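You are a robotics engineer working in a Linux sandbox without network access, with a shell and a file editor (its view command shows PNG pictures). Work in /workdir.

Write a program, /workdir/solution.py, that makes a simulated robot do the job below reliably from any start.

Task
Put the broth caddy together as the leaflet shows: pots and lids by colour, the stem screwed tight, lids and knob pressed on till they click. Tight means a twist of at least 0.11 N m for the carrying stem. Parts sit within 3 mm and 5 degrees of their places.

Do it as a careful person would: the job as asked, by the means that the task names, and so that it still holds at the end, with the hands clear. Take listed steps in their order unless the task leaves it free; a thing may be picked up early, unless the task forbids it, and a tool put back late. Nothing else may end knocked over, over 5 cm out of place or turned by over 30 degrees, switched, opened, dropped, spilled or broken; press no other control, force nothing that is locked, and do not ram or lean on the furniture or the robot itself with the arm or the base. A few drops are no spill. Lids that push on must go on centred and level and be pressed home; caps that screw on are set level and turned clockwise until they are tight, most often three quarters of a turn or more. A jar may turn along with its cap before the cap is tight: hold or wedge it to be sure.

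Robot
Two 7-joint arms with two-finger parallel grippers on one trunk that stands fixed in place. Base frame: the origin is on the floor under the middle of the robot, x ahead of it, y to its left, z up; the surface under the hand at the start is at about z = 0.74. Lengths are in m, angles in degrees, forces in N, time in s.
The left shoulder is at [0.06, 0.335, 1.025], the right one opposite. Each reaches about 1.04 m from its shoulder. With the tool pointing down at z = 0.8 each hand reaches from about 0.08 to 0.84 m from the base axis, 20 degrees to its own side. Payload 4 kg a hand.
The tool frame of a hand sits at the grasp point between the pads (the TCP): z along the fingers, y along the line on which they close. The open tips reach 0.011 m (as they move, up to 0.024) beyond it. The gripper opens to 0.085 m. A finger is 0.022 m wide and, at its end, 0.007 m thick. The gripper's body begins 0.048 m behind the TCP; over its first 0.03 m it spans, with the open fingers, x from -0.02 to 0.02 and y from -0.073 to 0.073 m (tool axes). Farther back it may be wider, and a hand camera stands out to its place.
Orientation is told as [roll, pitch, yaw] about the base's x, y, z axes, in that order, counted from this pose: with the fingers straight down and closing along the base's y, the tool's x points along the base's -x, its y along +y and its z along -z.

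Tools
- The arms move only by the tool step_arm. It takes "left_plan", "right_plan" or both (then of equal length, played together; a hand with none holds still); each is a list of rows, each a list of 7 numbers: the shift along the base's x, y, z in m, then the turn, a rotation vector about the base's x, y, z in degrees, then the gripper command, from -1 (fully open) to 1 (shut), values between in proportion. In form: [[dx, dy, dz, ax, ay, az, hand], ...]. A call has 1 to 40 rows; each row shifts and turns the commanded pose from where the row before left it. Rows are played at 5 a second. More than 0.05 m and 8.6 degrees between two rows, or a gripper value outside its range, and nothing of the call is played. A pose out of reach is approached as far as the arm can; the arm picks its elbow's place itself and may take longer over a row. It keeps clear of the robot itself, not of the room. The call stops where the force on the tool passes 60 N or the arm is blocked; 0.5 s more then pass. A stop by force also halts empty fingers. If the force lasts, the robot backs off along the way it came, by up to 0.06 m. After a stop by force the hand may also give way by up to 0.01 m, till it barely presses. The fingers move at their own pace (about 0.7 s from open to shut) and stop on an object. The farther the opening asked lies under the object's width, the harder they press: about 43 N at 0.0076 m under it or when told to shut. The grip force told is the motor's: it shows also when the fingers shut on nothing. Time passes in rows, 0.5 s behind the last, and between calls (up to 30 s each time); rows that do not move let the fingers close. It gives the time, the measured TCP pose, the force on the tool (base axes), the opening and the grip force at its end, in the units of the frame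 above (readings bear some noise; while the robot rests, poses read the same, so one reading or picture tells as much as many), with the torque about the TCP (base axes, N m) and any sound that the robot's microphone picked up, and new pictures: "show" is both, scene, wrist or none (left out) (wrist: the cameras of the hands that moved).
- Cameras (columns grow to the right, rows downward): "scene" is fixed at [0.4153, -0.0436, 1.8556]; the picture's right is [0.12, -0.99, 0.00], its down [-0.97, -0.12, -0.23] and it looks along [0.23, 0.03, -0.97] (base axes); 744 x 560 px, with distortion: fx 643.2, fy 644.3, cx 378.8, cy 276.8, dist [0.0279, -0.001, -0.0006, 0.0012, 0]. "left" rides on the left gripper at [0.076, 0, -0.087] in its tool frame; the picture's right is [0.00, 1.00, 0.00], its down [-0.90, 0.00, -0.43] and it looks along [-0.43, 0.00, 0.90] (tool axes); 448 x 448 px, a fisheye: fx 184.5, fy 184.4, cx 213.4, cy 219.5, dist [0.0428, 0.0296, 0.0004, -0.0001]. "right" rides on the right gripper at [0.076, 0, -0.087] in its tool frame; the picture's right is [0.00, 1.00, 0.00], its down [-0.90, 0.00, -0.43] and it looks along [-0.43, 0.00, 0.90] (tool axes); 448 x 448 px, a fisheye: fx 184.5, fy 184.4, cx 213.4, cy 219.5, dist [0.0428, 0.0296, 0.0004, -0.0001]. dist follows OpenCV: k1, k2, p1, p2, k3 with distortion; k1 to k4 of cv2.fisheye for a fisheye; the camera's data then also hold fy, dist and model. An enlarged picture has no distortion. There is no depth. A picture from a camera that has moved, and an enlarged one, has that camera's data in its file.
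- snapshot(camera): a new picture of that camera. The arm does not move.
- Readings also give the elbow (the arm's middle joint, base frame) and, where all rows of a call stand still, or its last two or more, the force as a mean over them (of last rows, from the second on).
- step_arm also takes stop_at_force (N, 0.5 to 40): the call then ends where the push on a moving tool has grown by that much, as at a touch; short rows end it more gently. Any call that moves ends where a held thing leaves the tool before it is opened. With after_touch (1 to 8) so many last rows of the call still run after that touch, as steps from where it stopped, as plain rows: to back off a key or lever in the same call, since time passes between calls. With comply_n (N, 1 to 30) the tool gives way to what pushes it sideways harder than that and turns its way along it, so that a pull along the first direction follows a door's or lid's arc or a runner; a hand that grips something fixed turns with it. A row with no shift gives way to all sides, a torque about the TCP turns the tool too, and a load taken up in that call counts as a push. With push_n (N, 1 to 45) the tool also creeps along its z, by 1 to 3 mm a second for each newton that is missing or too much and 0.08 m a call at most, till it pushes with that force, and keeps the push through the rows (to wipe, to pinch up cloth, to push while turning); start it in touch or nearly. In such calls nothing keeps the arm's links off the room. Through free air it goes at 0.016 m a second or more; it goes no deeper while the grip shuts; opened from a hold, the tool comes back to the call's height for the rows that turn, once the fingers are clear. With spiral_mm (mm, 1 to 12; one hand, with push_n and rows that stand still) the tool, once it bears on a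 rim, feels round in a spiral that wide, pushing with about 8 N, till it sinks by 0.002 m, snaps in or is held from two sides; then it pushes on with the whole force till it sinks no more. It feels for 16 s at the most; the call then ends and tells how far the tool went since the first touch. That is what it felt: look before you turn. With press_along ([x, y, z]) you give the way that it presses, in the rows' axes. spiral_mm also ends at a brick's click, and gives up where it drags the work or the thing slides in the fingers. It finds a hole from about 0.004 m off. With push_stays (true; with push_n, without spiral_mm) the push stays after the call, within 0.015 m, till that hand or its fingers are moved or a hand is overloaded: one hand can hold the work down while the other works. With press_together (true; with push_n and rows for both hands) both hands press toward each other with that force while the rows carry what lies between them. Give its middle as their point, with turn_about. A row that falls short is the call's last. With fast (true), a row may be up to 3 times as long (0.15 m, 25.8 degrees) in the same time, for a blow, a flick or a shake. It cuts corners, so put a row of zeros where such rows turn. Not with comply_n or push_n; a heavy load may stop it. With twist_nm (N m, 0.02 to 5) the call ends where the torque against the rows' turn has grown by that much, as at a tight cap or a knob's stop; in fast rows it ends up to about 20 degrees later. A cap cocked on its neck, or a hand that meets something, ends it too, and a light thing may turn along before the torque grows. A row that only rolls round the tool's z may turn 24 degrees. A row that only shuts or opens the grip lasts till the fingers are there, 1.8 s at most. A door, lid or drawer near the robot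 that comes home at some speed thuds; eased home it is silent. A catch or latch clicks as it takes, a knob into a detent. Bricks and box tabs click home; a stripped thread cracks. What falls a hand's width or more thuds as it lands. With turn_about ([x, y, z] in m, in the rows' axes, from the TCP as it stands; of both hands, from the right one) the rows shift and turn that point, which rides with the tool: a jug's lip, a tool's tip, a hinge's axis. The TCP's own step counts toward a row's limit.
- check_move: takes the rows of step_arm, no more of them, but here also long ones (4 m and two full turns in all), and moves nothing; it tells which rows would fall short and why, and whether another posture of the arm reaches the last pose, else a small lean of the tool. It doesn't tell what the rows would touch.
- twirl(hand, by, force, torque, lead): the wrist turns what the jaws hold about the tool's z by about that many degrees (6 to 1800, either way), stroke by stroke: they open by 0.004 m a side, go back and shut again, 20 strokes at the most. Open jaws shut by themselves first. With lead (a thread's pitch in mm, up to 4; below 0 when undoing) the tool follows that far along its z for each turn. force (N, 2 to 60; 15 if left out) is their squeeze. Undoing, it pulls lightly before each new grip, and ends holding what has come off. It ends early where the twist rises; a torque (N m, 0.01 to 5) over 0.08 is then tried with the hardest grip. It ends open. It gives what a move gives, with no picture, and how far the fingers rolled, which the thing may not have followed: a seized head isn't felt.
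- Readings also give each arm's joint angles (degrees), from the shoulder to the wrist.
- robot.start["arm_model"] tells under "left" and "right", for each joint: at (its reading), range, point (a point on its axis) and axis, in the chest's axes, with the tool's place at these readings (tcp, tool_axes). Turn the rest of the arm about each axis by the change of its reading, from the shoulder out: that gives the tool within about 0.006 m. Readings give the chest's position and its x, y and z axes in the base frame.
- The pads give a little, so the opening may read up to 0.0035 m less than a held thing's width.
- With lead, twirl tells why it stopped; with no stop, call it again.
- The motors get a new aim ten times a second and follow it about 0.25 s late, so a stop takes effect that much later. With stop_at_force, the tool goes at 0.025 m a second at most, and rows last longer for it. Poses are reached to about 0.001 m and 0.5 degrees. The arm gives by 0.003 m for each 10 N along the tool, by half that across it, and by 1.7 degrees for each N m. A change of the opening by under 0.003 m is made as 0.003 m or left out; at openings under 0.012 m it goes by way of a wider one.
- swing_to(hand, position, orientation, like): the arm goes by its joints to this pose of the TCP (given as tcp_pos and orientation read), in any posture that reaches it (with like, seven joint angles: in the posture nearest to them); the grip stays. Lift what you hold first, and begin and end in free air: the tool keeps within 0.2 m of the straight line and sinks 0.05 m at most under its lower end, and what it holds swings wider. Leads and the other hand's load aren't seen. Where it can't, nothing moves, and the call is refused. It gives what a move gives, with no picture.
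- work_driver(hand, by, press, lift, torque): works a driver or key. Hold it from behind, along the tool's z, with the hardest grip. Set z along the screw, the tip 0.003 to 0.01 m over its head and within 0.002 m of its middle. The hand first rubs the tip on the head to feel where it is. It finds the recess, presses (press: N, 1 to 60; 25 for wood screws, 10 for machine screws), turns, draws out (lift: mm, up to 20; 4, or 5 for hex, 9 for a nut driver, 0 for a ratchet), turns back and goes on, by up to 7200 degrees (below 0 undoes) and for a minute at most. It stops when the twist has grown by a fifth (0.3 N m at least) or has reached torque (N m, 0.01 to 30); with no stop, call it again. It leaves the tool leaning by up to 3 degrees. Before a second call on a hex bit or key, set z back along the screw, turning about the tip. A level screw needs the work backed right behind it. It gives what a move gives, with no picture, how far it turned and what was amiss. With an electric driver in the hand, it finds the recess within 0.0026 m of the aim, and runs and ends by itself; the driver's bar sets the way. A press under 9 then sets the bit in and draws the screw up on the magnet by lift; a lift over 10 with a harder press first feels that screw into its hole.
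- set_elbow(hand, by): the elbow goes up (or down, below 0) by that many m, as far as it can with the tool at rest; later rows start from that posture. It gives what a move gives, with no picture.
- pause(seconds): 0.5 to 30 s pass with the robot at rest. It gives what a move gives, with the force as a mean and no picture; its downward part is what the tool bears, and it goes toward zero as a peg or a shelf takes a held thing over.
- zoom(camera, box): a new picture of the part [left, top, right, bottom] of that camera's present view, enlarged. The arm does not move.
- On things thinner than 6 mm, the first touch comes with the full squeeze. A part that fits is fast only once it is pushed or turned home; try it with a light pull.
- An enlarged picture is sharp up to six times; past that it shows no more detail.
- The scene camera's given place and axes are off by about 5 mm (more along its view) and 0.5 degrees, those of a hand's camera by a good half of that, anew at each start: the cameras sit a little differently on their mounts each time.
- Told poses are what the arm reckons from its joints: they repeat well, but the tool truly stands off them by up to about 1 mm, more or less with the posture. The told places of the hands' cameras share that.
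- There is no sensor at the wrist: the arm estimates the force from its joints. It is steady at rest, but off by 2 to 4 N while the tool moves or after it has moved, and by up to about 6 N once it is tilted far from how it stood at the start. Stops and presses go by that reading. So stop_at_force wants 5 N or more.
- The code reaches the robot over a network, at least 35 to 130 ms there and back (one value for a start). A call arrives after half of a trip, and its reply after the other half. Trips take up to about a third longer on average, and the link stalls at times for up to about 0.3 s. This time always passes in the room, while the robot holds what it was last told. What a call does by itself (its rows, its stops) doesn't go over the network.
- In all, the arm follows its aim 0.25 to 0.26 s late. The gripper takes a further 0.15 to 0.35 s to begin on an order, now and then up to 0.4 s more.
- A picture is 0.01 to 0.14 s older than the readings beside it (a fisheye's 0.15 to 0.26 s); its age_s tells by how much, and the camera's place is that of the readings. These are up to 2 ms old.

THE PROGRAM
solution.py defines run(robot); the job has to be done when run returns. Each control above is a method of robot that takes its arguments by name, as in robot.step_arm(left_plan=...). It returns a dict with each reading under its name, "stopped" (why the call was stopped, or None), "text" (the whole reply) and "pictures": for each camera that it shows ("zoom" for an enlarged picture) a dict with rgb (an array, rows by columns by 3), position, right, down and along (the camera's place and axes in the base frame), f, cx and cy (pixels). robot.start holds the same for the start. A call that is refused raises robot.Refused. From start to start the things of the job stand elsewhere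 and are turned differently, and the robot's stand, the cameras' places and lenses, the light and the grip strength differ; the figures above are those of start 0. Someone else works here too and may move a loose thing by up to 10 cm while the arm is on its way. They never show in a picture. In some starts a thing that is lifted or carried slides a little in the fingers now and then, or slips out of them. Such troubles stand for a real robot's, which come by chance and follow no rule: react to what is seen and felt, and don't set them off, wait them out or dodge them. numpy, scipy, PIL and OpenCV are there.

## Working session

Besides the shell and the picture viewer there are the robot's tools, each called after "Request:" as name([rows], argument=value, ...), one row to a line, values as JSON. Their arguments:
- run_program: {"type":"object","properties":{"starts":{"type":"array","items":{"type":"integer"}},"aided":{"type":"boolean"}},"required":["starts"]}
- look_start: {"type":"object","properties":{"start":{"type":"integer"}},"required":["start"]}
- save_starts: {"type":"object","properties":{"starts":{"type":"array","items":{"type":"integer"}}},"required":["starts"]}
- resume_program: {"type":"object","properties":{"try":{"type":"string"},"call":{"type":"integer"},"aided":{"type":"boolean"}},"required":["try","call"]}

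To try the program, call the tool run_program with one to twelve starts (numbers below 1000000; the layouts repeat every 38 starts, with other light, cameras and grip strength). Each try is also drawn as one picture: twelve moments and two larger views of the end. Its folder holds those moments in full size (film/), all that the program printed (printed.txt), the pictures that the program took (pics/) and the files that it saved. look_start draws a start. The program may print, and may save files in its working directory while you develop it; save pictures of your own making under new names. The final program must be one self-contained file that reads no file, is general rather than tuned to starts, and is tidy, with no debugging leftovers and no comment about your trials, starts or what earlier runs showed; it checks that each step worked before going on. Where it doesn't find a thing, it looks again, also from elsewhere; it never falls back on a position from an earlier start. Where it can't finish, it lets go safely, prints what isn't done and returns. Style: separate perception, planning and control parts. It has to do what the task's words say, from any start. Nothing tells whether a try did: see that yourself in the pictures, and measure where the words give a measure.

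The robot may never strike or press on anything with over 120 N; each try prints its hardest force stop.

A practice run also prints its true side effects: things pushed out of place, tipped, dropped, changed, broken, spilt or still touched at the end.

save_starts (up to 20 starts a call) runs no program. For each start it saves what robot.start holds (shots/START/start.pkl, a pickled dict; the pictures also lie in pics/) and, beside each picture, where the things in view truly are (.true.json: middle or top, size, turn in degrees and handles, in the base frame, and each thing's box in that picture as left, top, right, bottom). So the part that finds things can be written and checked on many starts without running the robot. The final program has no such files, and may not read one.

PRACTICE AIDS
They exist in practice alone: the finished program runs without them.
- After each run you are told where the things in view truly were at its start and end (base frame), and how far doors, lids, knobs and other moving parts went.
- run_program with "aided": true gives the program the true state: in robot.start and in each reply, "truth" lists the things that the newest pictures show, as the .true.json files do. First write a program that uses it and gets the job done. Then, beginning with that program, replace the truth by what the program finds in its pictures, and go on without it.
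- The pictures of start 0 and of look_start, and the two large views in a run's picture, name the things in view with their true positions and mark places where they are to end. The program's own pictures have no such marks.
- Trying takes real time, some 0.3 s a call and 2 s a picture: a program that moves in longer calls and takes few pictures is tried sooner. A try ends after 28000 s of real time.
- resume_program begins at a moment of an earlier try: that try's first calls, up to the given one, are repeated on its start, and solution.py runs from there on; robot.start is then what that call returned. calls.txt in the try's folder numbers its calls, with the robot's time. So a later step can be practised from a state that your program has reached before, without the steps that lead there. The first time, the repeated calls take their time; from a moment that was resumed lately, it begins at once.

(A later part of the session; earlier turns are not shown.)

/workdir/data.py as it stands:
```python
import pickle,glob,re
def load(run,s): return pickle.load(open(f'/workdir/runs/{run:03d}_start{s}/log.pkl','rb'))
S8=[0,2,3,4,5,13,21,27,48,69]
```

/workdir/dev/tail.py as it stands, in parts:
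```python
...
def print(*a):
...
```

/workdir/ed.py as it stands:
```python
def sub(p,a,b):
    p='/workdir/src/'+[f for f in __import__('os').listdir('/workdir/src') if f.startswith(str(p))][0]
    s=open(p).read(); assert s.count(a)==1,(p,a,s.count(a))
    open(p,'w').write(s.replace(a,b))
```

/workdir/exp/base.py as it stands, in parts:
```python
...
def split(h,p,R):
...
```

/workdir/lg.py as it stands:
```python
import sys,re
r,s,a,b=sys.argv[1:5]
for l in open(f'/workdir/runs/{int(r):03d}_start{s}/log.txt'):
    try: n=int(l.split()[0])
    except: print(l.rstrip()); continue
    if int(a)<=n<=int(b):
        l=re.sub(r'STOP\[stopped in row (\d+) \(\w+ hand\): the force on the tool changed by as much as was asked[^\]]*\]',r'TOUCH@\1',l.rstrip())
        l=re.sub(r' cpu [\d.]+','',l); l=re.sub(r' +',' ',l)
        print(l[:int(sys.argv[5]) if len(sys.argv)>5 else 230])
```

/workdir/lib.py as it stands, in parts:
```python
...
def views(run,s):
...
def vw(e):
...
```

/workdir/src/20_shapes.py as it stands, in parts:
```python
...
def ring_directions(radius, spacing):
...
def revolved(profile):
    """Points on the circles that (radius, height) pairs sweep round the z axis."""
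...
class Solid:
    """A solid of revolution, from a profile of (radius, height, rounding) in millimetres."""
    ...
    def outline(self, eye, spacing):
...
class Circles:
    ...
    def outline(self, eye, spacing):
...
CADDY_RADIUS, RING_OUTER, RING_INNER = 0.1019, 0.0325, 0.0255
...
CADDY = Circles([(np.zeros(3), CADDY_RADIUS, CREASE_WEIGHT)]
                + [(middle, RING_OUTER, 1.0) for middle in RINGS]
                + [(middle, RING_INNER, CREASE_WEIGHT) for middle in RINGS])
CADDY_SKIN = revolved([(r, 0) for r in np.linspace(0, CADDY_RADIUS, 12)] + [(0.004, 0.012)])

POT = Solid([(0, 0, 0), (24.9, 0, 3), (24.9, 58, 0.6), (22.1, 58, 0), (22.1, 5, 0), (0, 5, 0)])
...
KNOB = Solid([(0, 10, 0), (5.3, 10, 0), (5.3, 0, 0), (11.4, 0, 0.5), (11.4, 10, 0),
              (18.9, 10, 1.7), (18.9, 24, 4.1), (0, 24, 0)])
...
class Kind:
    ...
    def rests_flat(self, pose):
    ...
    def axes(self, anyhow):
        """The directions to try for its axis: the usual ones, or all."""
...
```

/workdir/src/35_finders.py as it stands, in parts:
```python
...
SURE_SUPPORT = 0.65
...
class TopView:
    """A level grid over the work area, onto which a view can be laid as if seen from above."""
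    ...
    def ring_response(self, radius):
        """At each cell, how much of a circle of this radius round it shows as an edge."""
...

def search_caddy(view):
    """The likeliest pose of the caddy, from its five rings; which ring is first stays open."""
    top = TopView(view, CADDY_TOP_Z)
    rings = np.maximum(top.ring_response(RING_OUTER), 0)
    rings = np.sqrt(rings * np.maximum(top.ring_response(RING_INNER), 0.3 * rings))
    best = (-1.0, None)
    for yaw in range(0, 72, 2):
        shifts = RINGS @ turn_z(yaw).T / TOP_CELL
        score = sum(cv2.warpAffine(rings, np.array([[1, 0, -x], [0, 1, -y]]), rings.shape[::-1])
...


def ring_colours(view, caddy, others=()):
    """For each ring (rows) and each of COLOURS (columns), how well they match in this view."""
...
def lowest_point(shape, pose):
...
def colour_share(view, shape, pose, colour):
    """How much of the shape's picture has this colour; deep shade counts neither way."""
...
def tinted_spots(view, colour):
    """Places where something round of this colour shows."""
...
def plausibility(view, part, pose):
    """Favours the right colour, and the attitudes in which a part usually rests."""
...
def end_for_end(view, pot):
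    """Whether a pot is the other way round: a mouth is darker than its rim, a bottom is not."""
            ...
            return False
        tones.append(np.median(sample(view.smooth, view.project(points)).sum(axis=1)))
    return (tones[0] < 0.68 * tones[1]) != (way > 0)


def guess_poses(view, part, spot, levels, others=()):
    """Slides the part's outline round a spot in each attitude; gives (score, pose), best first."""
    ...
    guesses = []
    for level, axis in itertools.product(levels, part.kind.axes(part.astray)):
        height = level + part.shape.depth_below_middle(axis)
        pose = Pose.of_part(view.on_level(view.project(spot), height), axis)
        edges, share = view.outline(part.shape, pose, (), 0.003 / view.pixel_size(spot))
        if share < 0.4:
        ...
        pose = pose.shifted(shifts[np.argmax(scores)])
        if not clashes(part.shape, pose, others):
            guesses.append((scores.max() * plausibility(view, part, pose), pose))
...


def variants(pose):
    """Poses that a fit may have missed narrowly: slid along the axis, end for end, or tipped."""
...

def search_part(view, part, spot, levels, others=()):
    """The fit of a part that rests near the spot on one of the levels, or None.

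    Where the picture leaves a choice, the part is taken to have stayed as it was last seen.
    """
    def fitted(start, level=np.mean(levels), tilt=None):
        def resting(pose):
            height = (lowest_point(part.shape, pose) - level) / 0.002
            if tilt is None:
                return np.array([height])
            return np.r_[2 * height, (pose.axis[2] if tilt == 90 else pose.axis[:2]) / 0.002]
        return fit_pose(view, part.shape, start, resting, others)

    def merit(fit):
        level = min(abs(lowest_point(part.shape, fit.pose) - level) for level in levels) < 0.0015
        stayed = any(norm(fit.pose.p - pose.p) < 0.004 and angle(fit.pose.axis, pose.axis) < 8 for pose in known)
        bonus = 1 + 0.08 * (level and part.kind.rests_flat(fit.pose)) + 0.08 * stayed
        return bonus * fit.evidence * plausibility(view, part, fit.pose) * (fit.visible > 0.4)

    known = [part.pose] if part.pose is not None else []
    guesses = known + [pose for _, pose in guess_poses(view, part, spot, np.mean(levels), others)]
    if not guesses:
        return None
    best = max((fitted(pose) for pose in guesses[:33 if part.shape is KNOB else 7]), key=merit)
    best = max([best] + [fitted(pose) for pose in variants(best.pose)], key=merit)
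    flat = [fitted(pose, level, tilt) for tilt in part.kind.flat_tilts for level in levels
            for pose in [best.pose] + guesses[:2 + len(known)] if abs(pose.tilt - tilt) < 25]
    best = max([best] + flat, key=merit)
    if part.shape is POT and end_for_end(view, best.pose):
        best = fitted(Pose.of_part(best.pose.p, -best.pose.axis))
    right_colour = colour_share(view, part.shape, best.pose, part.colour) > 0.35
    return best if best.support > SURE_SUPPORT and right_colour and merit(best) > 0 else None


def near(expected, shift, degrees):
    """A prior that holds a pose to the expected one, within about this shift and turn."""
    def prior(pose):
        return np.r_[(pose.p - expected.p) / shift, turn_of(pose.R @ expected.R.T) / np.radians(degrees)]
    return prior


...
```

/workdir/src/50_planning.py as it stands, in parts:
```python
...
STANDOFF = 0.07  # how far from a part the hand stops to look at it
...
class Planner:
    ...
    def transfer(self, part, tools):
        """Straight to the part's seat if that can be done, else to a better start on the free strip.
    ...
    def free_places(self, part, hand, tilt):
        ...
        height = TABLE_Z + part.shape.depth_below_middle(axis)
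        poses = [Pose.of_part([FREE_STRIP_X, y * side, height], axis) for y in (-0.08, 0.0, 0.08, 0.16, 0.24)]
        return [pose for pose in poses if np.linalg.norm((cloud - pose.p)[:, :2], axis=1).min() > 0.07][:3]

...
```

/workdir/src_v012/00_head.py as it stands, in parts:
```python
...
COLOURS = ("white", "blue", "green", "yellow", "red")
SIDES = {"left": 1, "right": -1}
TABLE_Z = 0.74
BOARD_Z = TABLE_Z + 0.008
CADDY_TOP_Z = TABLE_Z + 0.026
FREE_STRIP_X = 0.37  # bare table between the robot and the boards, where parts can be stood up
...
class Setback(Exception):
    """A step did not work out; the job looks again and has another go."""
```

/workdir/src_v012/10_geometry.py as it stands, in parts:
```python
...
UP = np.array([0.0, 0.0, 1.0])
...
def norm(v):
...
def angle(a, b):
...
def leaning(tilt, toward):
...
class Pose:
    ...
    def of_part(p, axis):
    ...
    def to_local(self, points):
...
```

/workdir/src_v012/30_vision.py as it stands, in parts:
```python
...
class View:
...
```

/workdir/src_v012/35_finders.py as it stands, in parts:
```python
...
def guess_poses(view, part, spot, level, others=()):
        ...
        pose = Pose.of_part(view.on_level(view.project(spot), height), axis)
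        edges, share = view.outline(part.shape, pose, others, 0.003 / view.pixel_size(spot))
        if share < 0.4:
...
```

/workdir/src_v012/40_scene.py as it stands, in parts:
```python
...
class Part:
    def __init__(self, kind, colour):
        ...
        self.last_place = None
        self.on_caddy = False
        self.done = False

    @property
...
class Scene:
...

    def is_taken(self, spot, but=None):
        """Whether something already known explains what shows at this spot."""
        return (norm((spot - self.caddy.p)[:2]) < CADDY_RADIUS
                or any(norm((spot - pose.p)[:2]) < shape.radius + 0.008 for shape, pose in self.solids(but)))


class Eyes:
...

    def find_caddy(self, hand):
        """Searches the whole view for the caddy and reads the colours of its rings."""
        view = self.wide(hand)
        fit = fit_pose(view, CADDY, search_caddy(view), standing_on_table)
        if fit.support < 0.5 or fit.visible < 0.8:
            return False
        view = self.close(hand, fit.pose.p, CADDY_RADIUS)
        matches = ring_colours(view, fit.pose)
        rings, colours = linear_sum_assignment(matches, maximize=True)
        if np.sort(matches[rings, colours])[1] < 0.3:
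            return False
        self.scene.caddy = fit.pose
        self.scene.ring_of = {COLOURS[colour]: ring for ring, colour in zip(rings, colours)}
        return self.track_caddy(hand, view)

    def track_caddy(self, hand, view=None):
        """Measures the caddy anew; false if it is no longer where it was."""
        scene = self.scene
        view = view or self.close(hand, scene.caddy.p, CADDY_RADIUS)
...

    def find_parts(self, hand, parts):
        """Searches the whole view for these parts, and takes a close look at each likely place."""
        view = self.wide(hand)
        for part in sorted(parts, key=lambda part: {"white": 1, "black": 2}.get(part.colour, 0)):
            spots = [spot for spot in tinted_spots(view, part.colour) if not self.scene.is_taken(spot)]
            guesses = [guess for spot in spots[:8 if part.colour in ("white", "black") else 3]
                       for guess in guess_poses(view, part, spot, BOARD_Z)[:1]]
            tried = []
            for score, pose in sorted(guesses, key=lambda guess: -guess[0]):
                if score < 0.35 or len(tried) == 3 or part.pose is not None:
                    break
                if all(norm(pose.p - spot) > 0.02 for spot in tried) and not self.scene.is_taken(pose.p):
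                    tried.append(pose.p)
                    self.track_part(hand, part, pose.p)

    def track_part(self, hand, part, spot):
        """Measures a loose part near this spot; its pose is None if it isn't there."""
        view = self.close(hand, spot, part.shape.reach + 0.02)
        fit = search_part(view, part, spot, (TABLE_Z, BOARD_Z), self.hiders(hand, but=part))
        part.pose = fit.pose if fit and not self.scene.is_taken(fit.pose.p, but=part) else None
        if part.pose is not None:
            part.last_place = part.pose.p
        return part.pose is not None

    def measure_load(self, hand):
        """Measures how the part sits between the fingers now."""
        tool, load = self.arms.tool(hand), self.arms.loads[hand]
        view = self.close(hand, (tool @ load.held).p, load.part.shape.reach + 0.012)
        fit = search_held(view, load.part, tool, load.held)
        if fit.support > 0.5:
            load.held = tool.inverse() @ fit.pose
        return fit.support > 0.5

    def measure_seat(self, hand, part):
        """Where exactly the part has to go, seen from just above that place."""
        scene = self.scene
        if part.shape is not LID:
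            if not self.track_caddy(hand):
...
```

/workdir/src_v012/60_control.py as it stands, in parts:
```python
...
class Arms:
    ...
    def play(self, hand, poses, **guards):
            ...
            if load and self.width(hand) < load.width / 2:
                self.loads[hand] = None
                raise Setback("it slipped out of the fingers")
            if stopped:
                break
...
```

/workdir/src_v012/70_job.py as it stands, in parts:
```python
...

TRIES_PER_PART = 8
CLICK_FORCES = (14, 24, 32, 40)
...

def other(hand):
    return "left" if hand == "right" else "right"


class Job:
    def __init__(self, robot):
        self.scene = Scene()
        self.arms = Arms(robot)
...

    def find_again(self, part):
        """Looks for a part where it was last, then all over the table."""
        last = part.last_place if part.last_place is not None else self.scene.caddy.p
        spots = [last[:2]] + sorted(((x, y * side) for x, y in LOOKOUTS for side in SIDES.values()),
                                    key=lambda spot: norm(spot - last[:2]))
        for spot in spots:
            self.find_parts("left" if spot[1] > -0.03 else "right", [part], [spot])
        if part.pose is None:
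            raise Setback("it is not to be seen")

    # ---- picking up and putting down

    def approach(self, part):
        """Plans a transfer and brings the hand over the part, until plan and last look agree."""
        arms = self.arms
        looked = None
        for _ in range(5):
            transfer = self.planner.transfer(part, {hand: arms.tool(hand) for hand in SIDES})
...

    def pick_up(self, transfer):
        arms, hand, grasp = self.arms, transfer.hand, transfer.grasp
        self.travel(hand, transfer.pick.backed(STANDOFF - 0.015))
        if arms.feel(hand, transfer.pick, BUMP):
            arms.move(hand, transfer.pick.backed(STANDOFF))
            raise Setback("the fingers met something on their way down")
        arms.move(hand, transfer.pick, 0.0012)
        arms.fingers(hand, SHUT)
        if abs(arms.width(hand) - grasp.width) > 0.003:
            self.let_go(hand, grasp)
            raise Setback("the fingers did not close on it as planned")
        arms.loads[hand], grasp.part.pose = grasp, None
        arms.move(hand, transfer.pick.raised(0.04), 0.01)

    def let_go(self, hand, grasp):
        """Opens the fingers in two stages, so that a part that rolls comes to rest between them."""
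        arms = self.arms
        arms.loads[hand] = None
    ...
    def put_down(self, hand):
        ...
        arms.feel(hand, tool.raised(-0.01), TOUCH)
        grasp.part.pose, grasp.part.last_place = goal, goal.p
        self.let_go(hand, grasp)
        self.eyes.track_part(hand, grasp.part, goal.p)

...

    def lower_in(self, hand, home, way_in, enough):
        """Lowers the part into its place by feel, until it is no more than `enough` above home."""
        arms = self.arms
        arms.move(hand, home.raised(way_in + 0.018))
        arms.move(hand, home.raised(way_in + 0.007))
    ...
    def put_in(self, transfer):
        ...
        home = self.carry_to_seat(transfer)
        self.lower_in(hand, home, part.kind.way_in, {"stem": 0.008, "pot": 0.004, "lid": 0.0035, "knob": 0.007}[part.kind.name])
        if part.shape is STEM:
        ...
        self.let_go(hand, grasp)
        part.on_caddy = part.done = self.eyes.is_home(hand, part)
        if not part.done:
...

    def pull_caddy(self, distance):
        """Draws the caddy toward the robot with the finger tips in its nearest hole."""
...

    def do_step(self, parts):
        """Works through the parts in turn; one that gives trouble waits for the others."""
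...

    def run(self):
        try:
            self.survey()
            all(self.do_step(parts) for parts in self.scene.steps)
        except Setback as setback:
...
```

```bash
cd /workdir && python - <<'E'
from ed import sub
sub(20,'''CADDY_SKIN = revolved(''','''CADDY_BODY = Solid([(0, 0, 0), (101.9, 0, 0), (101.9, 26, 0), (0, 26, 0)])
CADDY_SKIN = revolved(''')
sub(35,'''    for level, axis in itertools.product(levels, part.kind.axes(part.astray)):
''','''    rough_levels = np.arange(min(levels) + 0.004, max(levels) + 0.01, 0.02)
    for level, axis in itertools.product(rough_levels, part.kind.axes(part.astray)):
''')
sub(35,"view.outline(part.shape, pose, (), 0.003","view.outline(part.shape, pose, others, 0.003")
sub(35,"if not clashes(part.shape, pose, others):","if not clashes(pose, others):")
sub(35,'''def guess_poses(''','''def clashes(pose, others):
    """Whether another part is known to be at this very place."""
    return any(norm(pose.p - other.p) < 0.02 for _, other in others)


def guess_poses(''')
s=open('src/35_finders.py').read()
a=s.index('def search_part'); b=s.index('def near(')
s=s[:a]+'''def search_part(view, part, spot, levels, others=()):
    """The fit of a part that rests near the spot on or between the levels, or None.

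    Where the picture leaves a choice, the part is taken to lie flat and as it was last seen.
    """
    shape, known = part.shape, [part.pose] if part.pose is not None else []

    def fitted(start):
        middle, slack = (max(levels) + min(levels)) / 2, (max(levels) - min(levels)) / 4
        return fit_pose(view, shape, start, lambda pose: np.r_[lowest_point(shape, pose) - middle] / slack, others)

    def fitted_flat(start, level, tilt):
        def resting(pose):
            return np.r_[2 * (lowest_point(shape, pose) - level), pose.axis[2] if tilt == 90 else pose.axis[:2]] / 0.002
        return fit_pose(view, shape, start, resting, others)

    def merit(fit):
        pose = fit.pose
        flat = part.kind.rests_flat(pose) and np.abs(lowest_point(shape, pose) - np.array(levels)).min() < 0.0015
        stayed = any(norm(pose.p - last.p) < 0.004 and angle(pose.axis, last.axis) < 8 for last in known)
        possible = fit.visible > 0.4 and not clashes(pose, others)
        return possible * (1 + 0.08 * flat + 0.08 * stayed) * fit.evidence * plausibility(view, part, pose)

    guesses = known + [pose for _, pose in guess_poses(view, part, spot, levels, others)]
    if not guesses:
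        return None
    best = max((fitted(pose) for pose in guesses[:33 if shape is KNOB or part.astray else 7]), key=merit)
    best = max([best] + [fitted(pose) for pose in variants(best.pose)], key=merit)
    best = max([best] + [fitted_flat(pose, level, tilt) for tilt in part.kind.flat_tilts for level in levels
                         for pose in [best.pose] + guesses[:2 + len(known)]
                         if abs(pose.tilt - tilt) < 25 and abs(lowest_point(shape, pose) - level) < 0.015], key=merit)
    if shape is POT and end_for_end(view, best.pose):
        best = fitted(Pose.of_part(best.pose.p, -best.pose.axis))
    right_colour = colour_share(view, shape, best.pose, part.colour) > 0.35
    return best if best.support > SURE_SUPPORT and right_colour and merit(best) > 0 else None


'''+s[b:]
open('src/35_finders.py','w').write(s)

sub(35,'''    rings = np.sqrt(rings * np.maximum(top.ring_response(RING_INNER), 0.3 * rings))
''','''    rings = np.sqrt(rings * np.maximum(top.ring_response(RING_INNER), 0.3 * rings))
    if with_pots:
        rings = np.maximum(rings, TopView(view, POT_TOP_Z + 0.002).ring_response(RING_INNER))
''')
sub(35,'''def search_caddy(view):
    """The likeliest pose of the caddy, from its five rings; which ring is first stays open."""''','''def search_caddy(view, with_pots=False):
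    """The likeliest pose of the caddy, from its five rings or pots; which is first stays open."""''')
sub('00','''FREE_STRIP_X''','''HOLE_Z = TABLE_Z + 0.004
POT_TOP_Z = HOLE_Z + 0.058
FREE_STRIP_X''')

# ---- scene
sub(40,'''        self.on_caddy = False
        self.done = False
''','''        self.astray = False  # it fell or went missing, and may lie anywhere and anyhow
        self.on_caddy = False
        self.done = False
        self.goes = self.setbacks = 0
''')
sub(40,'''    def is_taken(self, spot, but=None):
        """Whether something already known explains what shows at this spot."""
        return (norm((spot - self.caddy.p)[:2]) < CADDY_RADIUS
                or any(norm((spot - pose.p)[:2]) < shape.radius + 0.008 for shape, pose in self.solids(but)))
''','''    def levels(self, spot):
        """The heights of the surfaces on which a part may rest near this spot."""
        if norm((spot - self.caddy.p)[:2]) > CADDY_RADIUS + 0.02:
            return [TABLE_Z, BOARD_Z]
        tops = {self.seat(part).p[2] + part.shape.height / 2 for part in self.parts
                if part.on_caddy and part.colour in COLOURS}
        return [TABLE_Z, HOLE_Z, CADDY_TOP_Z, *tops]

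    def is_taken(self, spot, part):
        """Whether something else explains what shows at this spot, if the part lies as usual."""
        return not part.astray and (
            norm((spot - self.caddy.p)[:2]) < CADDY_RADIUS
            or any(norm((spot - pose.p)[:2]) < shape.radius + 0.008 for shape, pose in self.solids(but=part)))

    def next_part(self):
        """The part to work on; within a step, one that keeps giving trouble waits for the others."""
        waiting = next(filter(None, ([part for part in step if not part.done] for step in self.steps)), [])
        return min(waiting, key=lambda part: (part.setbacks // 3, not part.astray), default=None)
''')
s=open('src/40_scene.py').read()
a=s.index('    def find_caddy'); b=s.index('    def track_caddy')
s=s[:a]+'''    def find_caddy(self, hand):
        """Searches the whole view for the caddy and reads the colours of its rings."""
        scene = self.scene
        view = self.wide(hand)
        guess = search_caddy(view, any(pot.on_caddy for pot in scene.pots.values()))
        if view.outline(CADDY, guess)[1] < 0.8:
            return False
        view = self.close(hand, guess.p, CADDY_RADIUS)
        matches = ring_colours(view, guess)
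        rings, colours = linear_sum_assignment(matches, maximize=True)
        before = scene.caddy, scene.ring_of
        scene.caddy, scene.ring_of = guess, {COLOURS[colour]: ring for ring, colour in zip(rings, colours)}
        if np.sort(matches[rings, colours])[1] > 0.3 and self.track_caddy(hand, view):
            return True
        scene.caddy, scene.ring_of = before
        return False

'''+s[b:]
a=s.index('    def find_parts'); b=s.index('    def measure_load')
s=s[:a]+'''    def find_parts(self, hand, parts):
        """Searches the whole view for these parts, and takes a close look at each likely place."""
        scene, view = self.scene, self.wide(hand)
        for part in sorted(parts, key=lambda part: {"white": 1, "black": 2}.get(part.colour, 0)):
            spots = [spot for spot in tinted_spots(view, part.colour) if not scene.is_taken(spot, part)]
            guesses = [guess for spot in spots[:8 if part.colour in ("white", "black") else 3]
                       for guess in guess_poses(view, part, spot, scene.levels(spot), self.round_about(spot, part))[:1]]
            tried = []
            for score, pose in sorted(guesses, key=lambda guess: -guess[0]):
                if score < 0.35 or len(tried) == 3 or part.pose is not None:
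                    break
                if all(norm(pose.p - spot) > 0.02 for spot in tried) and not scene.is_taken(pose.p, part):
                    tried.append(pose.p)
                    self.track_part(hand, part, pose.p)

    def round_about(self, spot, part):
        """The solids that may hide some of a part near this spot."""
        solids = self.scene.solids(but=part) + [(CADDY_BODY, self.scene.caddy.raised(-CADDY_BODY.height / 2))]
        return [(shape, pose) for shape, pose in solids if norm((pose.p - spot)[:2]) < shape.radius + 0.14]

    def track_part(self, hand, part, spot):
        """Measures a loose part near this spot; its pose is None if it isn't there."""
        view = self.close(hand, spot, part.shape.reach + 0.02)
        fit = search_part(view, part, spot, self.scene.levels(spot), self.round_about(spot, part))
        part.pose = fit.pose if fit and not self.scene.is_taken(fit.pose.p, part) else None
        if part.pose is not None:
            part.last_place = part.pose.p
        return part.pose is not None

    def recheck_near(self, hand, spot):
        """Measures anew the loose parts in plain view round this spot; gives those that are gone."""
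        view = self.wide(hand)
        near_by = [part for part in self.scene.parts if part.pose is not None and norm(part.pose.p - spot) < 0.2
                   and view.outline(part.shape, part.pose, self.round_about(part.pose.p, part))[1] > 0.7]
        return [part for part in near_by if not self.track_part(hand, part, part.pose.p)]

'''+s[b:]
open('src/40_scene.py','w').write(s)
E
python t_held.py 12:6 | head -12; python lg.py 12 6 104 122 260
```

```text
6 45 stem held [-0.0006 -0.0001  0.0212] [-0.9669 -0.0038 -0.255 ] sup 0.85 tilt 90.5 (array([0.4, 1. , 0.2]), 90)
6 59 stem held [-0.0116  0.0013  0.0312] [ 0.7938  0.005  -0.6081] sup 0.89 tilt 0.2 (array([-1.1,  1.1, -0.2]), 0)
6 75 stem held [ 0.0006 -0.0009  0.0188] [-0.0048 -0.0036 -1.    ] sup 0.81 tilt 0.1 (array([1.7, 1.1, 0.9]), 1)
6 113 white pot held [-0.0035 -0.0005  0.0264] [-0.2595  0.0024  0.9657] sup 0.80 tilt 179.7 (array([ 0.8, -0.2,  1.9]), 0)
6 115 white pot held [-0.0036  0.0001  0.0286] [ 0.2542 -0.0019 -0.9671] sup 0.66 tilt 59.5 (array([ 0.3, -0.2, -1. ]), 60)
6 133 white pot held [ 0.0009 -0.0008  0.0258] [-0.1425 -0.0057 -0.9898] sup 0.73 tilt 0.7 (array([-0.6,  0. , -1.6]), 0)
6 155 blue pot held [-0.0019 -0.0004  0.0235] [ 0.1372  0.0005 -0.9905] sup 0.81 tilt 0.5 (array([ 1.1,  0.5, -0.7]), 0)
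6 181 green pot held [ 0.0009 -0.0004  0.0234] [ 0.0028 -0.0021 -1.    ] sup 0.89 tilt 0.2 (array([ 0.5, -0.1, -0. ]), 0)
6 201 yellow pot held [ 0.0022 -0.      0.0234] [-0.1296  0.0005 -0.9916] sup 0.88 tilt 0.2 (array([ 0.5, -0.2,  0.2]), 0)
6 219 red pot held [-0.0036 -0.0001  0.0276] [ 0.2593  0.0044 -0.9658] sup 0.77 tilt 0.3 (array([ 0.8,  0.1, -0.7]), 0)
6 239 white lid held [-0.0005 -0.0012  0.0288] [ 0.0117  0.0045 -0.9999] sup 0.88 tilt 0.7 (array([0.3, 0.3, 0.6]), 1)
6 264 blue lid held [0.0003 0.0002 0.0284] [ 0.0156 -0.0542 -0.9984] sup 0.89 tilt 3.6 (array([ 0.8, -0.5, -0.2]), 4)
 104 322.1 < track_part white pot [0.5234 0.0804 0.7766] tilt 0.0@57 ERR [ 0.4 0.4 -0.4] truetilt 0 yaw 118.0 sup 0.94 vis 1.00
 104 322.1 < transfer white pot left held [-0.0049 0. 0.0283] slant 15 pick [0.5243 0.0829 0.8052] lean 15 yaw 70 place [ 0.6661 -0.1369 0.8016] lean 15 yaw 141 goal None cost 1.3
 104 322.1 > pick_up []
 105 324.2 .step_ L 2r -> [0.5298 0.0961 0.8586] [-0.2, 15.0, 69.8] F[0.0, -0.8, 0.2] w0.0659
 106 327.2 .step_ L 7r {'stop_at_force': 12} -> [0.5237 0.0835 0.8053] [-0.2, 15.0, 69.8] F[0.4, -0.7, 0.3] w0.0659
 107 329.1 .step_ L 1r -> [0.5243 0.0836 0.8051] [0.0, 15.0, 69.9] F[0.3, -0.5, -0.6] w0.05
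 108 330.1 .step_ L 2r -> [0.525 0.083 0.8462] [0.1, 15.1, 70.1] F[-1.3, -2.1, -0.8] w0.05
 108 330.1 > put_in []
 109 334.1 .step_ L 17r -> [ 0.6657 -0.1376 0.9475] [0.0, 15.1, 141.3] F[-0.8, -0.3, 0.9] w0.05
 110 334.1 < track_caddy True [ 0.6143 -0.0959 0.766 ] tilt 0.0@0 ERR [-0.7 0.1 0. ] truetilt 0 yaw 82.0 az 28.5 z 0.7664 sup 0.86 vis 0.45
 111 335.6 .step_ L 4r -> [ 0.661 -0.1404 0.8643] [-0.1, 14.7, 138.6] F[-0.6, -0.6, 0.8] w0.05
 112 335.6 < track_caddy True [ 0.6146 -0.096 0.766 ] tilt 0.0@0 ERR [-0.4 -0. 0. ] truetilt 0 yaw 82.0 az 28.5 z 0.7664 sup 0.79 vis 0.32
 112 335.6 < measure_seat [ 0.6632 -0.1421 0.773 ] (nominal [ 0.6632 -0.1421 0.773 ]) sup 0.79 vis 0.32
 113 335.6 < measure_load held [-0.0035 -0.0005 0.0264] [-0.2595 0.0024 0.9657] -> [ 0.6638 -0.1422 0.8379] tilt 179.7@145 ERR [ 0.8 -0.2 1.9] truetilt 0 yaw -173.0 sup 0.80 vis 0.96
 113 335.6 ! put_in it can't be put in as it sits in the fingers
 113 335.6 PRINT white pot: it can't be put in as it sits in the fingers
 113 335.6 > put_down ['left']
 114 341.4 .step_ L 18r -> [0.3624 0.0605 0.8517] [-4.6, -44.6, 75.2] F[-1.2, 0.4, 1.8] w0.05
 115 341.4 < measure_load held [-0.0036 0.0001 0.0286] [ 0.2542 -0.0019 -0.9671] -> [0.3703 0.0818 0.834 ] tilt 59.5@-110 ERR [ 0.3 -0.2 -1. ] truetilt 60 yaw 139.0 sup 0.66 vis 1.00
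 116 346.4 .step_ L 17r -> [ 0.3729 -0.0779 0.8573] [-0.4, 14.8, 33.9] F[-0.9, -1.3, -0.2] w0.05
 117 349.9 .step_ L 8r {'stop_at_force': 7} -> [ 0.3728 -0.0781 0.7972] [-0.1, 14.6, 33.6] F[-1.0, -1.5, 1.4] w0.05 TOUCH@7
 117 349.9 > let_go ['left']
 118 351.1 .step_ L 1r -> [ 0.3728 -0.0781 0.7972] [-0.1, 14.6, 33.6] F[-1.1, -1.8, 1.0] w0.0536
 119 352.2 .step_ L 1r -> [ 0.3728 -0.0781 0.7972] [-0.1, 14.6, 33.6] F[-1.1, -1.8, 0.9] w0.0614
 120 353.4 .step_ L 3r -> [ 0.3867 -0.0682 0.8652] [-0.1, 14.6, 33.6] F[-1.2, -0.7, -0.7] w0.0614
 121 353.4 < track_part white pot [ 0.37 -0.0798 0.7681] tilt 0.2@-20 ERR [-0. 0.2 -0.9] truetilt 0 yaw 82.0 sup 0.93 vis 1.00
 121 353.4 ==== advance white pot
 121 353.4 > approach ['white pot']
 121 353.4 < transfer white pot right held [0.0025 0. 0.024 ] slant 8 pick [ 0.3701 -0.0791 0.7923] lean 7 yaw -100 place [ 0.6639 -0.142 0.7971] lean 8 yaw -172 goal None cost 0.9
 122 358.9 .step_ L 19r -> [0.4596 0.4407 0.9695] [0.3, 0.0, 90.0] F[-1.8, -0.8, -0.1] w0.0614
```

```bash
cd /workdir && cat > t3.py <<'E'
from lib import *
from t_plan import tname
import re,collections
def ratio(view,pot):
    way = np.sign((view.camera.p - pot.p) @ pot.axis)
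    end = pot.p + way * pot.axis * POT.height / 2
    tones = []
    for radii in ((0.006, 0.012, 0.016, 0.019), (0.0235,)):
        points = end + np.concatenate([r * ring_directions(1.0, 0.15)[0] for r in radii]) @ pot.R.T
        points = points[view.sees(points)]
        if len(points) < 10 or angle(view.camera.p - end, way * pot.axis) > 78: return None
        tones.append(sample(view.smooth, view.project(points)).sum(axis=1))
    rim=np.median(tones[1])
    return way,np.median(tones[0])/rim,np.percentile(tones[0],20)/rim,np.percentile(tones[0],80)/rim,angle(view.camera.p - end, way * pot.axis)
res=collections.defaultdict(list)
for d in sorted(glob.glob('/workdir/runs/01[0-9]_start*')):
    r=int(d.split('/')[-1][:3]); s=int(d.split('start')[1]); V=views(r,s)
    for l in open(d+'/log.txt'):
        m=re.search(r'< (track_part \w+ pot|measure_load .*->) \[(.*?)\] tilt ([\d.]+)@(-?\d+).*truetilt (\d+)',l)
        if not m: continue
        n=int(l.split()[0]); e=V[n]
        name=m[1][11:] if m[1][0]=='t' else e['scene']['loads'][e['hand']][0]
        if 'pot' not in name: continue
        ax=leaning(float(m[3]),float(m[4]))
        if abs(float(m[3])-int(m[5]))>60: ax=-ax
        x=ratio(vw(e),Pose.of_part(np.array(m[2].split(),float),ax))
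        if x: res[name,x[0]].append((*np.round(x[1:],2),r,s,n))
for k,x in sorted(res.items()):
    x.sort(reverse=k[1]>0); print(k,len(x),[tuple(float(b) for b in a) for a in x[:4]])
E
python t3.py
```

```text
('blue pot', np.float64(1.0)) 72 [(0.58, 0.17, 0.67, 48.71, 11.0, 0.0, 13.0), (0.41, 0.17, 0.49, 49.65, 10.0, 32.0, 13.0), (0.41, 0.14, 0.47, 26.72, 11.0, 31.0, 109.0), (0.41, 0.13, 0.47, 27.06, 12.0, 8.0, 133.0)]
('green pot', np.float64(1.0)) 90 [(0.5, 0.39, 0.54, 48.64, 11.0, 0.0, 14.0), (0.44, 0.36, 0.56, 43.14, 11.0, 27.0, 159.0), (0.4, 0.32, 0.44, 37.18, 11.0, 31.0, 14.0), (0.4, 0.14, 0.46, 43.54, 10.0, 32.0, 14.0)]
('red pot', np.float64(-1.0)) 5 [(0.92, 0.84, 1.01, 67.63, 12.0, 9.0, 200.0), (0.98, 0.94, 1.0, 56.65, 10.0, 32.0, 219.0), (1.09, 1.05, 1.17, 26.09, 10.0, 32.0, 287.0), (1.17, 1.04, 1.36, 43.86, 10.0, 32.0, 296.0)]
('red pot', np.float64(1.0)) 73 [(0.88, 0.84, 0.92, 66.23, 10.0, 32.0, 207.0), (0.54, 0.38, 0.65, 41.36, 12.0, 7.0, 189.0), (0.48, 0.37, 0.61, 34.57, 11.0, 31.0, 172.0), (0.47, 0.32, 0.58, 45.19, 12.0, 18.0, 216.0)]
('white pot', np.float64(1.0)) 78 [(0.65, 0.58, 0.7, 52.57, 12.0, 6.0, 133.0), (0.58, 0.43, 0.73, 26.54, 12.0, 6.0, 113.0), (0.55, 0.5, 0.69, 42.85, 11.0, 13.0, 120.0), (0.55, 0.41, 0.66, 34.26, 12.0, 10.0, 111.0)]
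('yellow pot', np.float64(1.0)) 70 [(0.61, 0.55, 0.67, 52.25, 12.0, 17.0, 157.0), (0.59, 0.42, 0.77, 43.24, 12.0, 10.0, 172.0), (0.56, 0.47, 0.67, 56.6, 11.0, 13.0, 15.0), (0.56, 0.45, 0.7, 43.03, 12.0, 8.0, 181.0)]
```

```bash
cd /workdir && python - <<'E'
from ed import sub
sub(35,'''    for radii in ((0.006, 0.012, 0.016, 0.019), (0.0235,)):''','''    for radii, percentile in (((0.006, 0.012, 0.016, 0.019), 25), ((0.0235,), 50)):''')
sub(35,'''np.median(sample(view.smooth, view.project(points)).sum(axis=1)))
    return (tones[0] < 0.68 * tones[1]) != (way > 0)''','''np.percentile(sample(view.smooth, view.project(points)).sum(axis=1), percentile))
    return (tones[0] < 0.74 * tones[1]) != (way > 0)''')

# ---- job
s=open('src/70_job.py').read()
def cut(s,a,b,new):
    i=s.index(a); j=s.index(b,i); return s[:i]+new+s[j:]
s=s.replace("TRIES_PER_PART = 8","GOES_PER_PART = 14")
s=cut(s,'    def find_again','    # ---- picking up','''    def find_again(self, part):
        """Looks for a part where it was last, then all over the table."""
        part.astray = True
        last = part.last_place if part.last_place is not None else self.scene.caddy.p
        lookouts = [(x, y * side) for x, y in LOOKOUTS for side in SIDES.values()]
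        for spot in [last[:2]] + sorted(lookouts, key=lambda spot: norm(spot - last[:2])):
            hand = nearer_hand(spot)
            self.find_parts(hand, [part], [spot])
            if part.pose is not None:
                knocked = self.eyes.recheck_near(hand, last)
                for neighbour in knocked:
                    neighbour.astray = True
                self.find_parts(hand, knocked, [spot])
                return
        raise Setback("it is not to be seen")

''')
s=s.replace('''def other(hand):
    return "left" if hand == "right" else "right"
''','''def other(hand):
    return "left" if hand == "right" else "right"


def nearer_hand(spot):
    return "left" if spot[1] > -0.03 else "right"
''')
s=cut(s,'    def pick_up','    def let_go','''    def pick_up(self, transfer):
        arms, hand, grasp, pick = self.arms, transfer.hand, transfer.grasp, transfer.pick
        self.travel(hand, pick.backed(STANDOFF - 0.015))
        touched = arms.feel(hand, pick, TOUCH + 2)
        short = pick.to_local(arms.tool(hand).p) @ -UP
        if short > 0.007:
            arms.move(hand, pick.backed(STANDOFF))
            raise Setback("the fingers met something on their way down")
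        arms.move(hand, pick.backed(short + 0.002) if touched or short > 0.002 else pick, 0.0015)
        arms.fingers(hand, SHUT)
        if abs(arms.width(hand) - grasp.width) > 0.003:
            self.let_go(hand, grasp)
            raise Setback("the fingers did not close on it as planned")
        arms.loads[hand], grasp.part.pose = grasp, None
        arms.move(hand, pick.raised(0.04), 0.01)

''')
s=s.replace('''        grasp.part.pose, grasp.part.last_place = goal, goal.p
        self.let_go(hand, grasp)
''','''        grasp.part.pose, grasp.part.last_place, grasp.part.astray = goal, goal.p, False
        self.let_go(hand, grasp)
''')
s=s.replace('''    def lower_in(self, hand, home, way_in, enough):
        """Lowers the part into its place by feel, until it is no more than `enough` above home."""
        arms = self.arms
''','''    def lower_in(self, hand, home, kind):
        """Lowers the part into its place by feel."""
        arms, way_in, enough = self.arms, kind.way_in, kind.play
''')
s=s.replace('''part.kind.way_in, {"stem": 0.008, "pot": 0.004, "lid": 0.0035, "knob": 0.007}[part.kind.name])''','part.kind)')
s=cut(s,'        part.on_caddy = part.done = self.eyes.is_home','    def pull_caddy','''        self.confirm(hand, part)

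    def confirm(self, hand, part):
        """Looks whether a part is home; before it counts as lost, also from two other sides."""
        part.on_caddy = part.done = True
        for yaw in (None, 60, 150):
            if yaw is not None:
                self.look_from(hand, self.scene.caddy.p, 0.95, yaw)
                if not self.eyes.track_caddy(hand):
                    self.find_caddy(hand)
            if self.eyes.is_home(hand, part):
                return
        part.on_caddy = part.done = False
        part.last_place = self.scene.seat(part).p
        raise Setback(f"the {part.name} does not show in its place")

''')
s=cut(s,'    def do_step','    def run(self)','''    def assemble(self):
        while (part := self.scene.next_part()) and part.goes < GOES_PER_PART:
            part.goes += 1
            try:
                self.empty_hands()
                self.advance(part)
            except Setback as setback:
                part.setbacks += 1
                print(f"{part.name}: {setback}")

''')
s=s.replace("all(self.do_step(parts) for parts in self.scene.steps)","self.assemble()")
open('src/70_job.py','w').write(s)
sub(60,'''                self.loads[hand] = None
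                raise Setback("it slipped out of the fingers")''','''                self.loads[hand] = None
                load.part.last_place = (load.part.last_place + 3 * self.tool(hand).p) / 4
                raise Setback("it slipped out of the fingers")''')
E
python t_held.py 12:6:113; python t_plan.py 0 0 9 10 11 16 27
```

```text
6 113 white pot held [-0.004  -0.0004  0.0281] [ 0.2559 -0.0011 -0.9667] sup 0.80 tilt 0.1 (array([ 0.8, -0.2,  0.1]), 0)
0 bs L97/20>90 R45/11>0 R0/2 br36@-149|wp L8/1|bp L0/1|gp L0/1|yp L15/2|rp L15/3|wl R0/1|bl R0/1|gl R0/1|yl R8/2|rl R0/1|bk FAIL!!! 2s
9 bs L97/21>90 R52/12>0 R0/2 br36@111|wp L0/0|bp L8/1|gp L15/2|yp R23/4|rp L8/1|wl R0/1|bl R0/1|gl R0/1|yl R0/1|rl R0/1|bk R8/1 2s
10 pull 0.008|bs L82/16>90 R45/11>0 R0/2 br44@69|wp R8/3|bp L23/2|gp L8/1|yp L8/1|rp R15/4|wl R8/2|bl R0/1|gl R0/1|yl R8/2|rl R15/3|bk R15/2 2s
11 bs L60/20>0 L0/2 br36@-91|wp L0/0|bp L0/0|gp L8/1|yp L8/1|rp L8/1|wl R0/1|bl R0/1|gl R8/2|yl R15/3|rl R0/1|bk R0/0 1s
16 pull 0.024|bs L82/18>90 R45/11>0 R0/2 br36@119|wp L15/2|bp L0/0|gp L8/1|yp L15/2|rp L15/2|wl R0/1|bl R0/1|gl R8/2|yl R15/3|rl R8/2|bk R8/1 2s
27 bs L45/15>0 R0/2 br36@-157|wp L8/1|bp L0/0|gp L0/0|yp L0/0|rp L8/1|wl R8/2|bl R0/1|gl R0/1|yl R0/1|rl R0/2|bk R105/21>90 L45/8>0 R8/1 1s
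```

```bash
cd /workdir && python lg.py 12 7 78 100 330 | grep -A12 "screw_tight" | head -16; for d in runs/012_start*; do echo $(basename $d) $(grep "lower_in" $d/log.txt | head -1 | sed 's/.*, *\(0\.8[0-9]*\) *\]).*/home \1/') $(grep "twirl" $d/log.txt | sed -E 's/.*-> \[ *[-0-9.]+ +[-0-9.]+ +([0-9.]+) *\].*(rolled|turned)[^0-9]*([0-9]+).*/\1:\3/' | cut -c1-30) ; done; grep -h "is_home" runs/012_start*/log.txt | sed -E 's/.*is_home (True|False) ([a-z ]*) \[ *([-0-9.]+) +([-0-9.]+) +([-0-9.]+) *\] tilt ([0-9.]+).*seat \[ *([-0-9.]+) +([-0-9.]+) +([-0-9.]+) *\] sup ([0-9.]+).*/\1,\2,\3,\4,\5,\6,\7,\8,\9/' | python -c "
import sys,numpy as np,collections
R=collections.defaultdict(list)
for l in sys.stdin:
    a=l.strip().split(','); v=np.array(a[2:],float); R[a[1].split()[-1],a[0]].append([np.hypot(*(v[:2]-v[4:6]))*1e3,(v[2]-v[6])*1e3,v[3]])
for k,x in R.items(): x=np.array(x); print(k,len(x),'xy max',x[:,0].max().round(1),'dz',x[:,1].min().round(1),x[:,1].max().round(1),'tilt',x[:,2].max())
"
```

```text
 82 156.5 > screw_tight ['right', array([ 0.5885, -0.0109, 0.8287])]
 83 162.3 .step_ L 26r -> [0.5789 0.196 0.9558] [-8.0, -35.1, -87.4] F[-0.5, 2.5, 2.5] w0.0
 84 164.0 .step_ L 6r -> [0.5562 0.0792 0.8075] [-8.1, -35.1, -87.3] F[-0.2, 2.2, 3.1] w0.0
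 85 165.7 .step_ L 5r {'stop_at_force': 7} -> [0.5561 0.08 0.7922] [-8.1, -35.1, -87.3] F[0.9, 1.2, 2.8] w0.0 TOUCH@3
 86 167.1 .step_ L 4r {'push_n': 20, 'push_stays': True} -> [0.556 0.0799 0.7919] [-7.7, -35.6, -87.8] F[-4.5, 4.8, 20.2] w0.0
 87 216.9 .twirl R 0r {'by': 720, 'force': 20, 'torque': 0.2, 'lead': 1.25} -> [ 0.5896 -0.0113 0.8308] [0.4, 0.2, 40.4] F[0.3, -2.0, -0.2] w0.0372 fingers rolled: 720.0 | strokes: 5
 88 217.8 .step_ R 2r -> [ 0.5893 -0.0103 0.8317] [-0.1, 0.1, 40.5] F[0.7, -2.4, -2.1] w0.0372
 89 218.8 .step_ R 2r -> [ 0.5884 -0.0108 0.8316] [-0.1, 0.1, 40.4] F[1.6, -2.8, -2.1] w0.0372
 90 287.3 .twirl R 0r {'by': 720, 'force': 20, 'torque': 0.2, 'lead': 1.25} -> [ 0.5885 -0.0131 0.8299] [0.2, 1.1, 98.3] F[1.5, -0.4, 0.4] w0.0372 STOP[the twist at the wrist rose to the torque asked for] fingers rolled: 684.0 | strokes: 6
 91 288.2 .step_ R 2r -> [ 0.5891 -0.0105 0.8302] [0.2, 0.0, 98.9] F[0.4, -0.8, -0.4] w0.0372
 92 289.2 .step_ R 2r -> [ 0.5879 -0.0108 0.8303] [-0.3, 0.1, 98.0] F[2.9, -0.9, -0.7] w0.0372
 93 290.1 .step_ R 2r -> [ 0.5886 -0.0108 0.8293] [0.2, 0.1, 98.0] F[2.1, -0.6, -0.2] w0.0372
 94 291.1 .step_ L 2r -> [0.5548 0.0805 0.8025] [-8.5, -34.8, -87.0] F[0.2, 1.8, 2.8] w0.0
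012_start10 home 0.8286 0.8305:720 0.8275:701
012_start11 home 0.8284 0.8303:720 0.8302:710
012_start12 home 0.8286 0.8311:720 0.83:685
012_start14 home 0.8283 0.8342:720 0.8322:684
012_start15 home 0.8302 0.8318:720 0.8294:720 0.831:2
012_start17 home 0.8297 0.8304:720 0.8284:720 0.8298:2
012_start18 home 0.8297 0.8315:720 0.832:685
012_start19 home 0.8298 0.8328:720 0.8314:683
012_start6 home 0.8297 0.8378:720 0.8397:720 0.8411:2
012_start7 home 0.8287 0.8308:720 0.8299:684
012_start8 home 0.8291 0.8321:720 0.8302:720 0.831:2
012_start9 home 0.8279 0.8308:720 0.8314:684
('stem', 'True') 12 xy max 4.3 dz -0.7 1.2 tilt 0.4
('pot', 'True') 60 xy max 2.2 dz -1.8 1.1 tilt 2.2
('lid', 'True') 60 xy max 3.4 dz -1.3 0.6 tilt 0.3
('knob', 'True') 12 xy max 1.1 dz 0.0 1.6 tilt 0.5
```

```bash
cd /workdir && python lg.py 12 6 74 102 250
```

```text
 74 150.1 < track_caddy True [ 0.6172 -0.095 0.766 ] tilt 0.0@0 ERR [0.2 0. 0. ] truetilt 0 yaw 86.0 az 31.5 z 0.7662 sup 0.94 vis 0.78
 74 150.1 < measure_seat [ 0.6172 -0.095 0.8105] (nominal [ 0.6172 -0.095 0.8105]) sup 0.94 vis 0.78
 75 150.1 < measure_load held [ 0.0001 -0.0009 0.0192] [-0.0059 -0.0035 -1. ] -> [ 0.6174 -0.0941 0.8605] tilt 0.1@142 ERR [1.4 0.9 0.5] truetilt 1 yaw -123.0 sup 0.82 vis 0.83
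 75 150.1 > lower_in ['right', array([ 0.6177, -0.0958, 0.8297]), 0.012, 0.008]
 76 151.4 .step_ R 2r -> [ 0.6172 -0.0957 0.8595] [0.0, -0.3, -148.6] F[0.9, 0.0, -0.7] w0.0248
 77 152.3 .step_ R 2r -> [ 0.6174 -0.0949 0.8493] [0.0, -0.3, -148.6] F[-0.4, -0.6, 0.1] w0.0248
 78 153.3 .step_ R 2r -> [ 0.6185 -0.0961 0.8488] [-0.4, -0.6, -148.6] F[-0.7, -0.5, -0.9] w0.0248
 79 154.3 .step_ R 2r -> [ 0.6174 -0.096 0.8489] [-0.4, 0.2, -148.6] F[0.8, -0.4, -0.6] w0.0248
 80 155.3 .step_ R 2r -> [ 0.6173 -0.096 0.8487] [0.1, -0.5, -148.2] F[0.4, -0.5, -0.7] w0.0248
 81 156.9 .step_ R 4r {'stop_at_force': 7} -> [ 0.6178 -0.0958 0.8353] [0.1, -0.5, -148.2] F[-0.6, -0.8, 0.9] w0.0248 TOUCH@4
 81 156.9 > screw_tight ['right', array([ 0.6177, -0.0958, 0.8297])]
 82 162.2 .step_ L 23r -> [0.687 0.0771 0.9688] [3.9, -27.7, -120.8] F[-0.7, -0.6, 0.2] w0.0
 83 164.0 .step_ L 6r -> [ 0.6541 -0.0114 0.8079] [4.2, -27.7, -121.1] F[-1.0, -0.6, 1.2] w0.0
 84 165.7 .step_ L 5r {'stop_at_force': 7} -> [ 0.654 -0.0109 0.7926] [4.2, -27.8, -121.1] F[-0.8, -1.0, 0.5] w0.0 TOUCH@4
 85 167.3 .step_ L 4r {'push_n': 20, 'push_stays': True} -> [ 0.6548 -0.0114 0.7923] [4.4, -27.8, -121.4] F[-5.4, 4.0, 18.9] w0.0
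 86 218.2 .twirl R 0r {'by': 720, 'force': 20, 'torque': 0.2, 'lead': 1.25} -> [ 0.6157 -0.0969 0.8378] [0.0, 0.4, 32.1] F[-0.3, -0.5, -1.3] w0.0377 fingers rolled: 720.0 | strokes: 5
 87 219.2 .step_ R 2r -> [ 0.6177 -0.0957 0.838 ] [0.0, 0.4, 32.1] F[-0.4, -0.9, -1.1] w0.0377
 88 278.1 .twirl R 0r {'by': 720, 'force': 20, 'torque': 0.2, 'lead': 1.25} -> [ 0.6165 -0.0968 0.8397] [0.1, -0.7, 31.5] F[0.1, -1.3, 1.5] w0.0377 fingers rolled: 720.0 | strokes: 5
 89 279.1 .step_ R 2r -> [ 0.6175 -0.0956 0.8402] [-0.1, 0.2, 31.5] F[0.2, -0.3, -0.3] w0.0377
 90 299.9 .twirl R 0r {'by': 720, 'force': 20, 'torque': 0.2, 'lead': 1.25} -> [ 0.6172 -0.0958 0.8411] [0.4, -0.1, -156.6] F[0.3, 0.0, 1.0] w0.0377 STOP[the twist at the wrist rose to the torque asked for] fingers rolled: 2.0 | strokes: 2
 91 300.9 .step_ R 2r -> [ 0.6189 -0.0969 0.8408] [-0.3, -0.1, -156.7] F[0.8, -0.1, 0.6] w0.0377
 92 301.8 .step_ R 2r -> [ 0.6169 -0.0947 0.8404] [0.4, 0.0, -156.6] F[0.5, -1.1, 0.6] w0.0377
 93 302.8 .step_ R 2r -> [ 0.6182 -0.0962 0.8406] [-0.3, 0.0, -156.6] F[-0.1, -0.8, 1.7] w0.0377
 94 303.8 .step_ L 2r -> [ 0.65 -0.0083 0.7946] [3.1, -28.1, -120.8] F[-0.7, -1.2, -0.3] w0.0
 95 304.8 .step_ L 2r -> [ 0.6533 -0.0112 0.8129] [3.5, -27.5, -120.5] F[0.7, 0.4, -0.6] w0.0
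 96 306.5 .step_ L 6r -> [0.688 0.0763 0.9697] [4.4, -27.7, -121.3] F[-0.5, -0.6, 0.0] w0.0
 97 311.7 .step_ L 23r -> [0.4604 0.4402 0.9698] [0.0, 0.0, 90.3] F[-0.1, -2.1, 0.3] w0.0
 97 311.7 > let_go ['right']
 98 312.9 .step_ R 1r -> [ 0.6185 -0.0961 0.8402] [-0.3, -0.1, -156.6] F[0.5, -1.0, 0.8] w0.0414
 99 314.3 .step_ R 1r -> [ 0.6185 -0.0961 0.8403] [-0.3, -0.1, -156.6] F[0.4, -1.0, 0.8] w0.0496
 100 315.5 .step_ R 3r -> [ 0.6187 -0.0961 0.9109] [-0.3, 0.0, -156.6] F[0.2, -1.2, -1.2] w0.0496
 101 315.5 < is_home True stem [ 0.6154 -0.0957 0.8113] tilt 0.1@180 ERR [0.4 0.3 0.3] truetilt 0 yaw -125.0 seat [ 0.6172 -0.095 0.8105] sup 0.86 vis 1.00
 101 315.5 ==== advance white pot
 101 315.5 > approach ['white pot']
 101 315.5 < transfer white pot left held [-0.0049 0. 0.0283] slant 15 pick [0.5243 0.0816 0.8033] lean 15 yaw 71 place [ 0.6661 -0.1369 0.8016] lean 15 yaw 141 goal None cost 1.4
 102 318.9 .step_ R 13r -> [ 0.459 -0.4403 0.9699] [0.3, -0.1, -90.1] F[0.7, -0.5, -0.1] w0.0496
```

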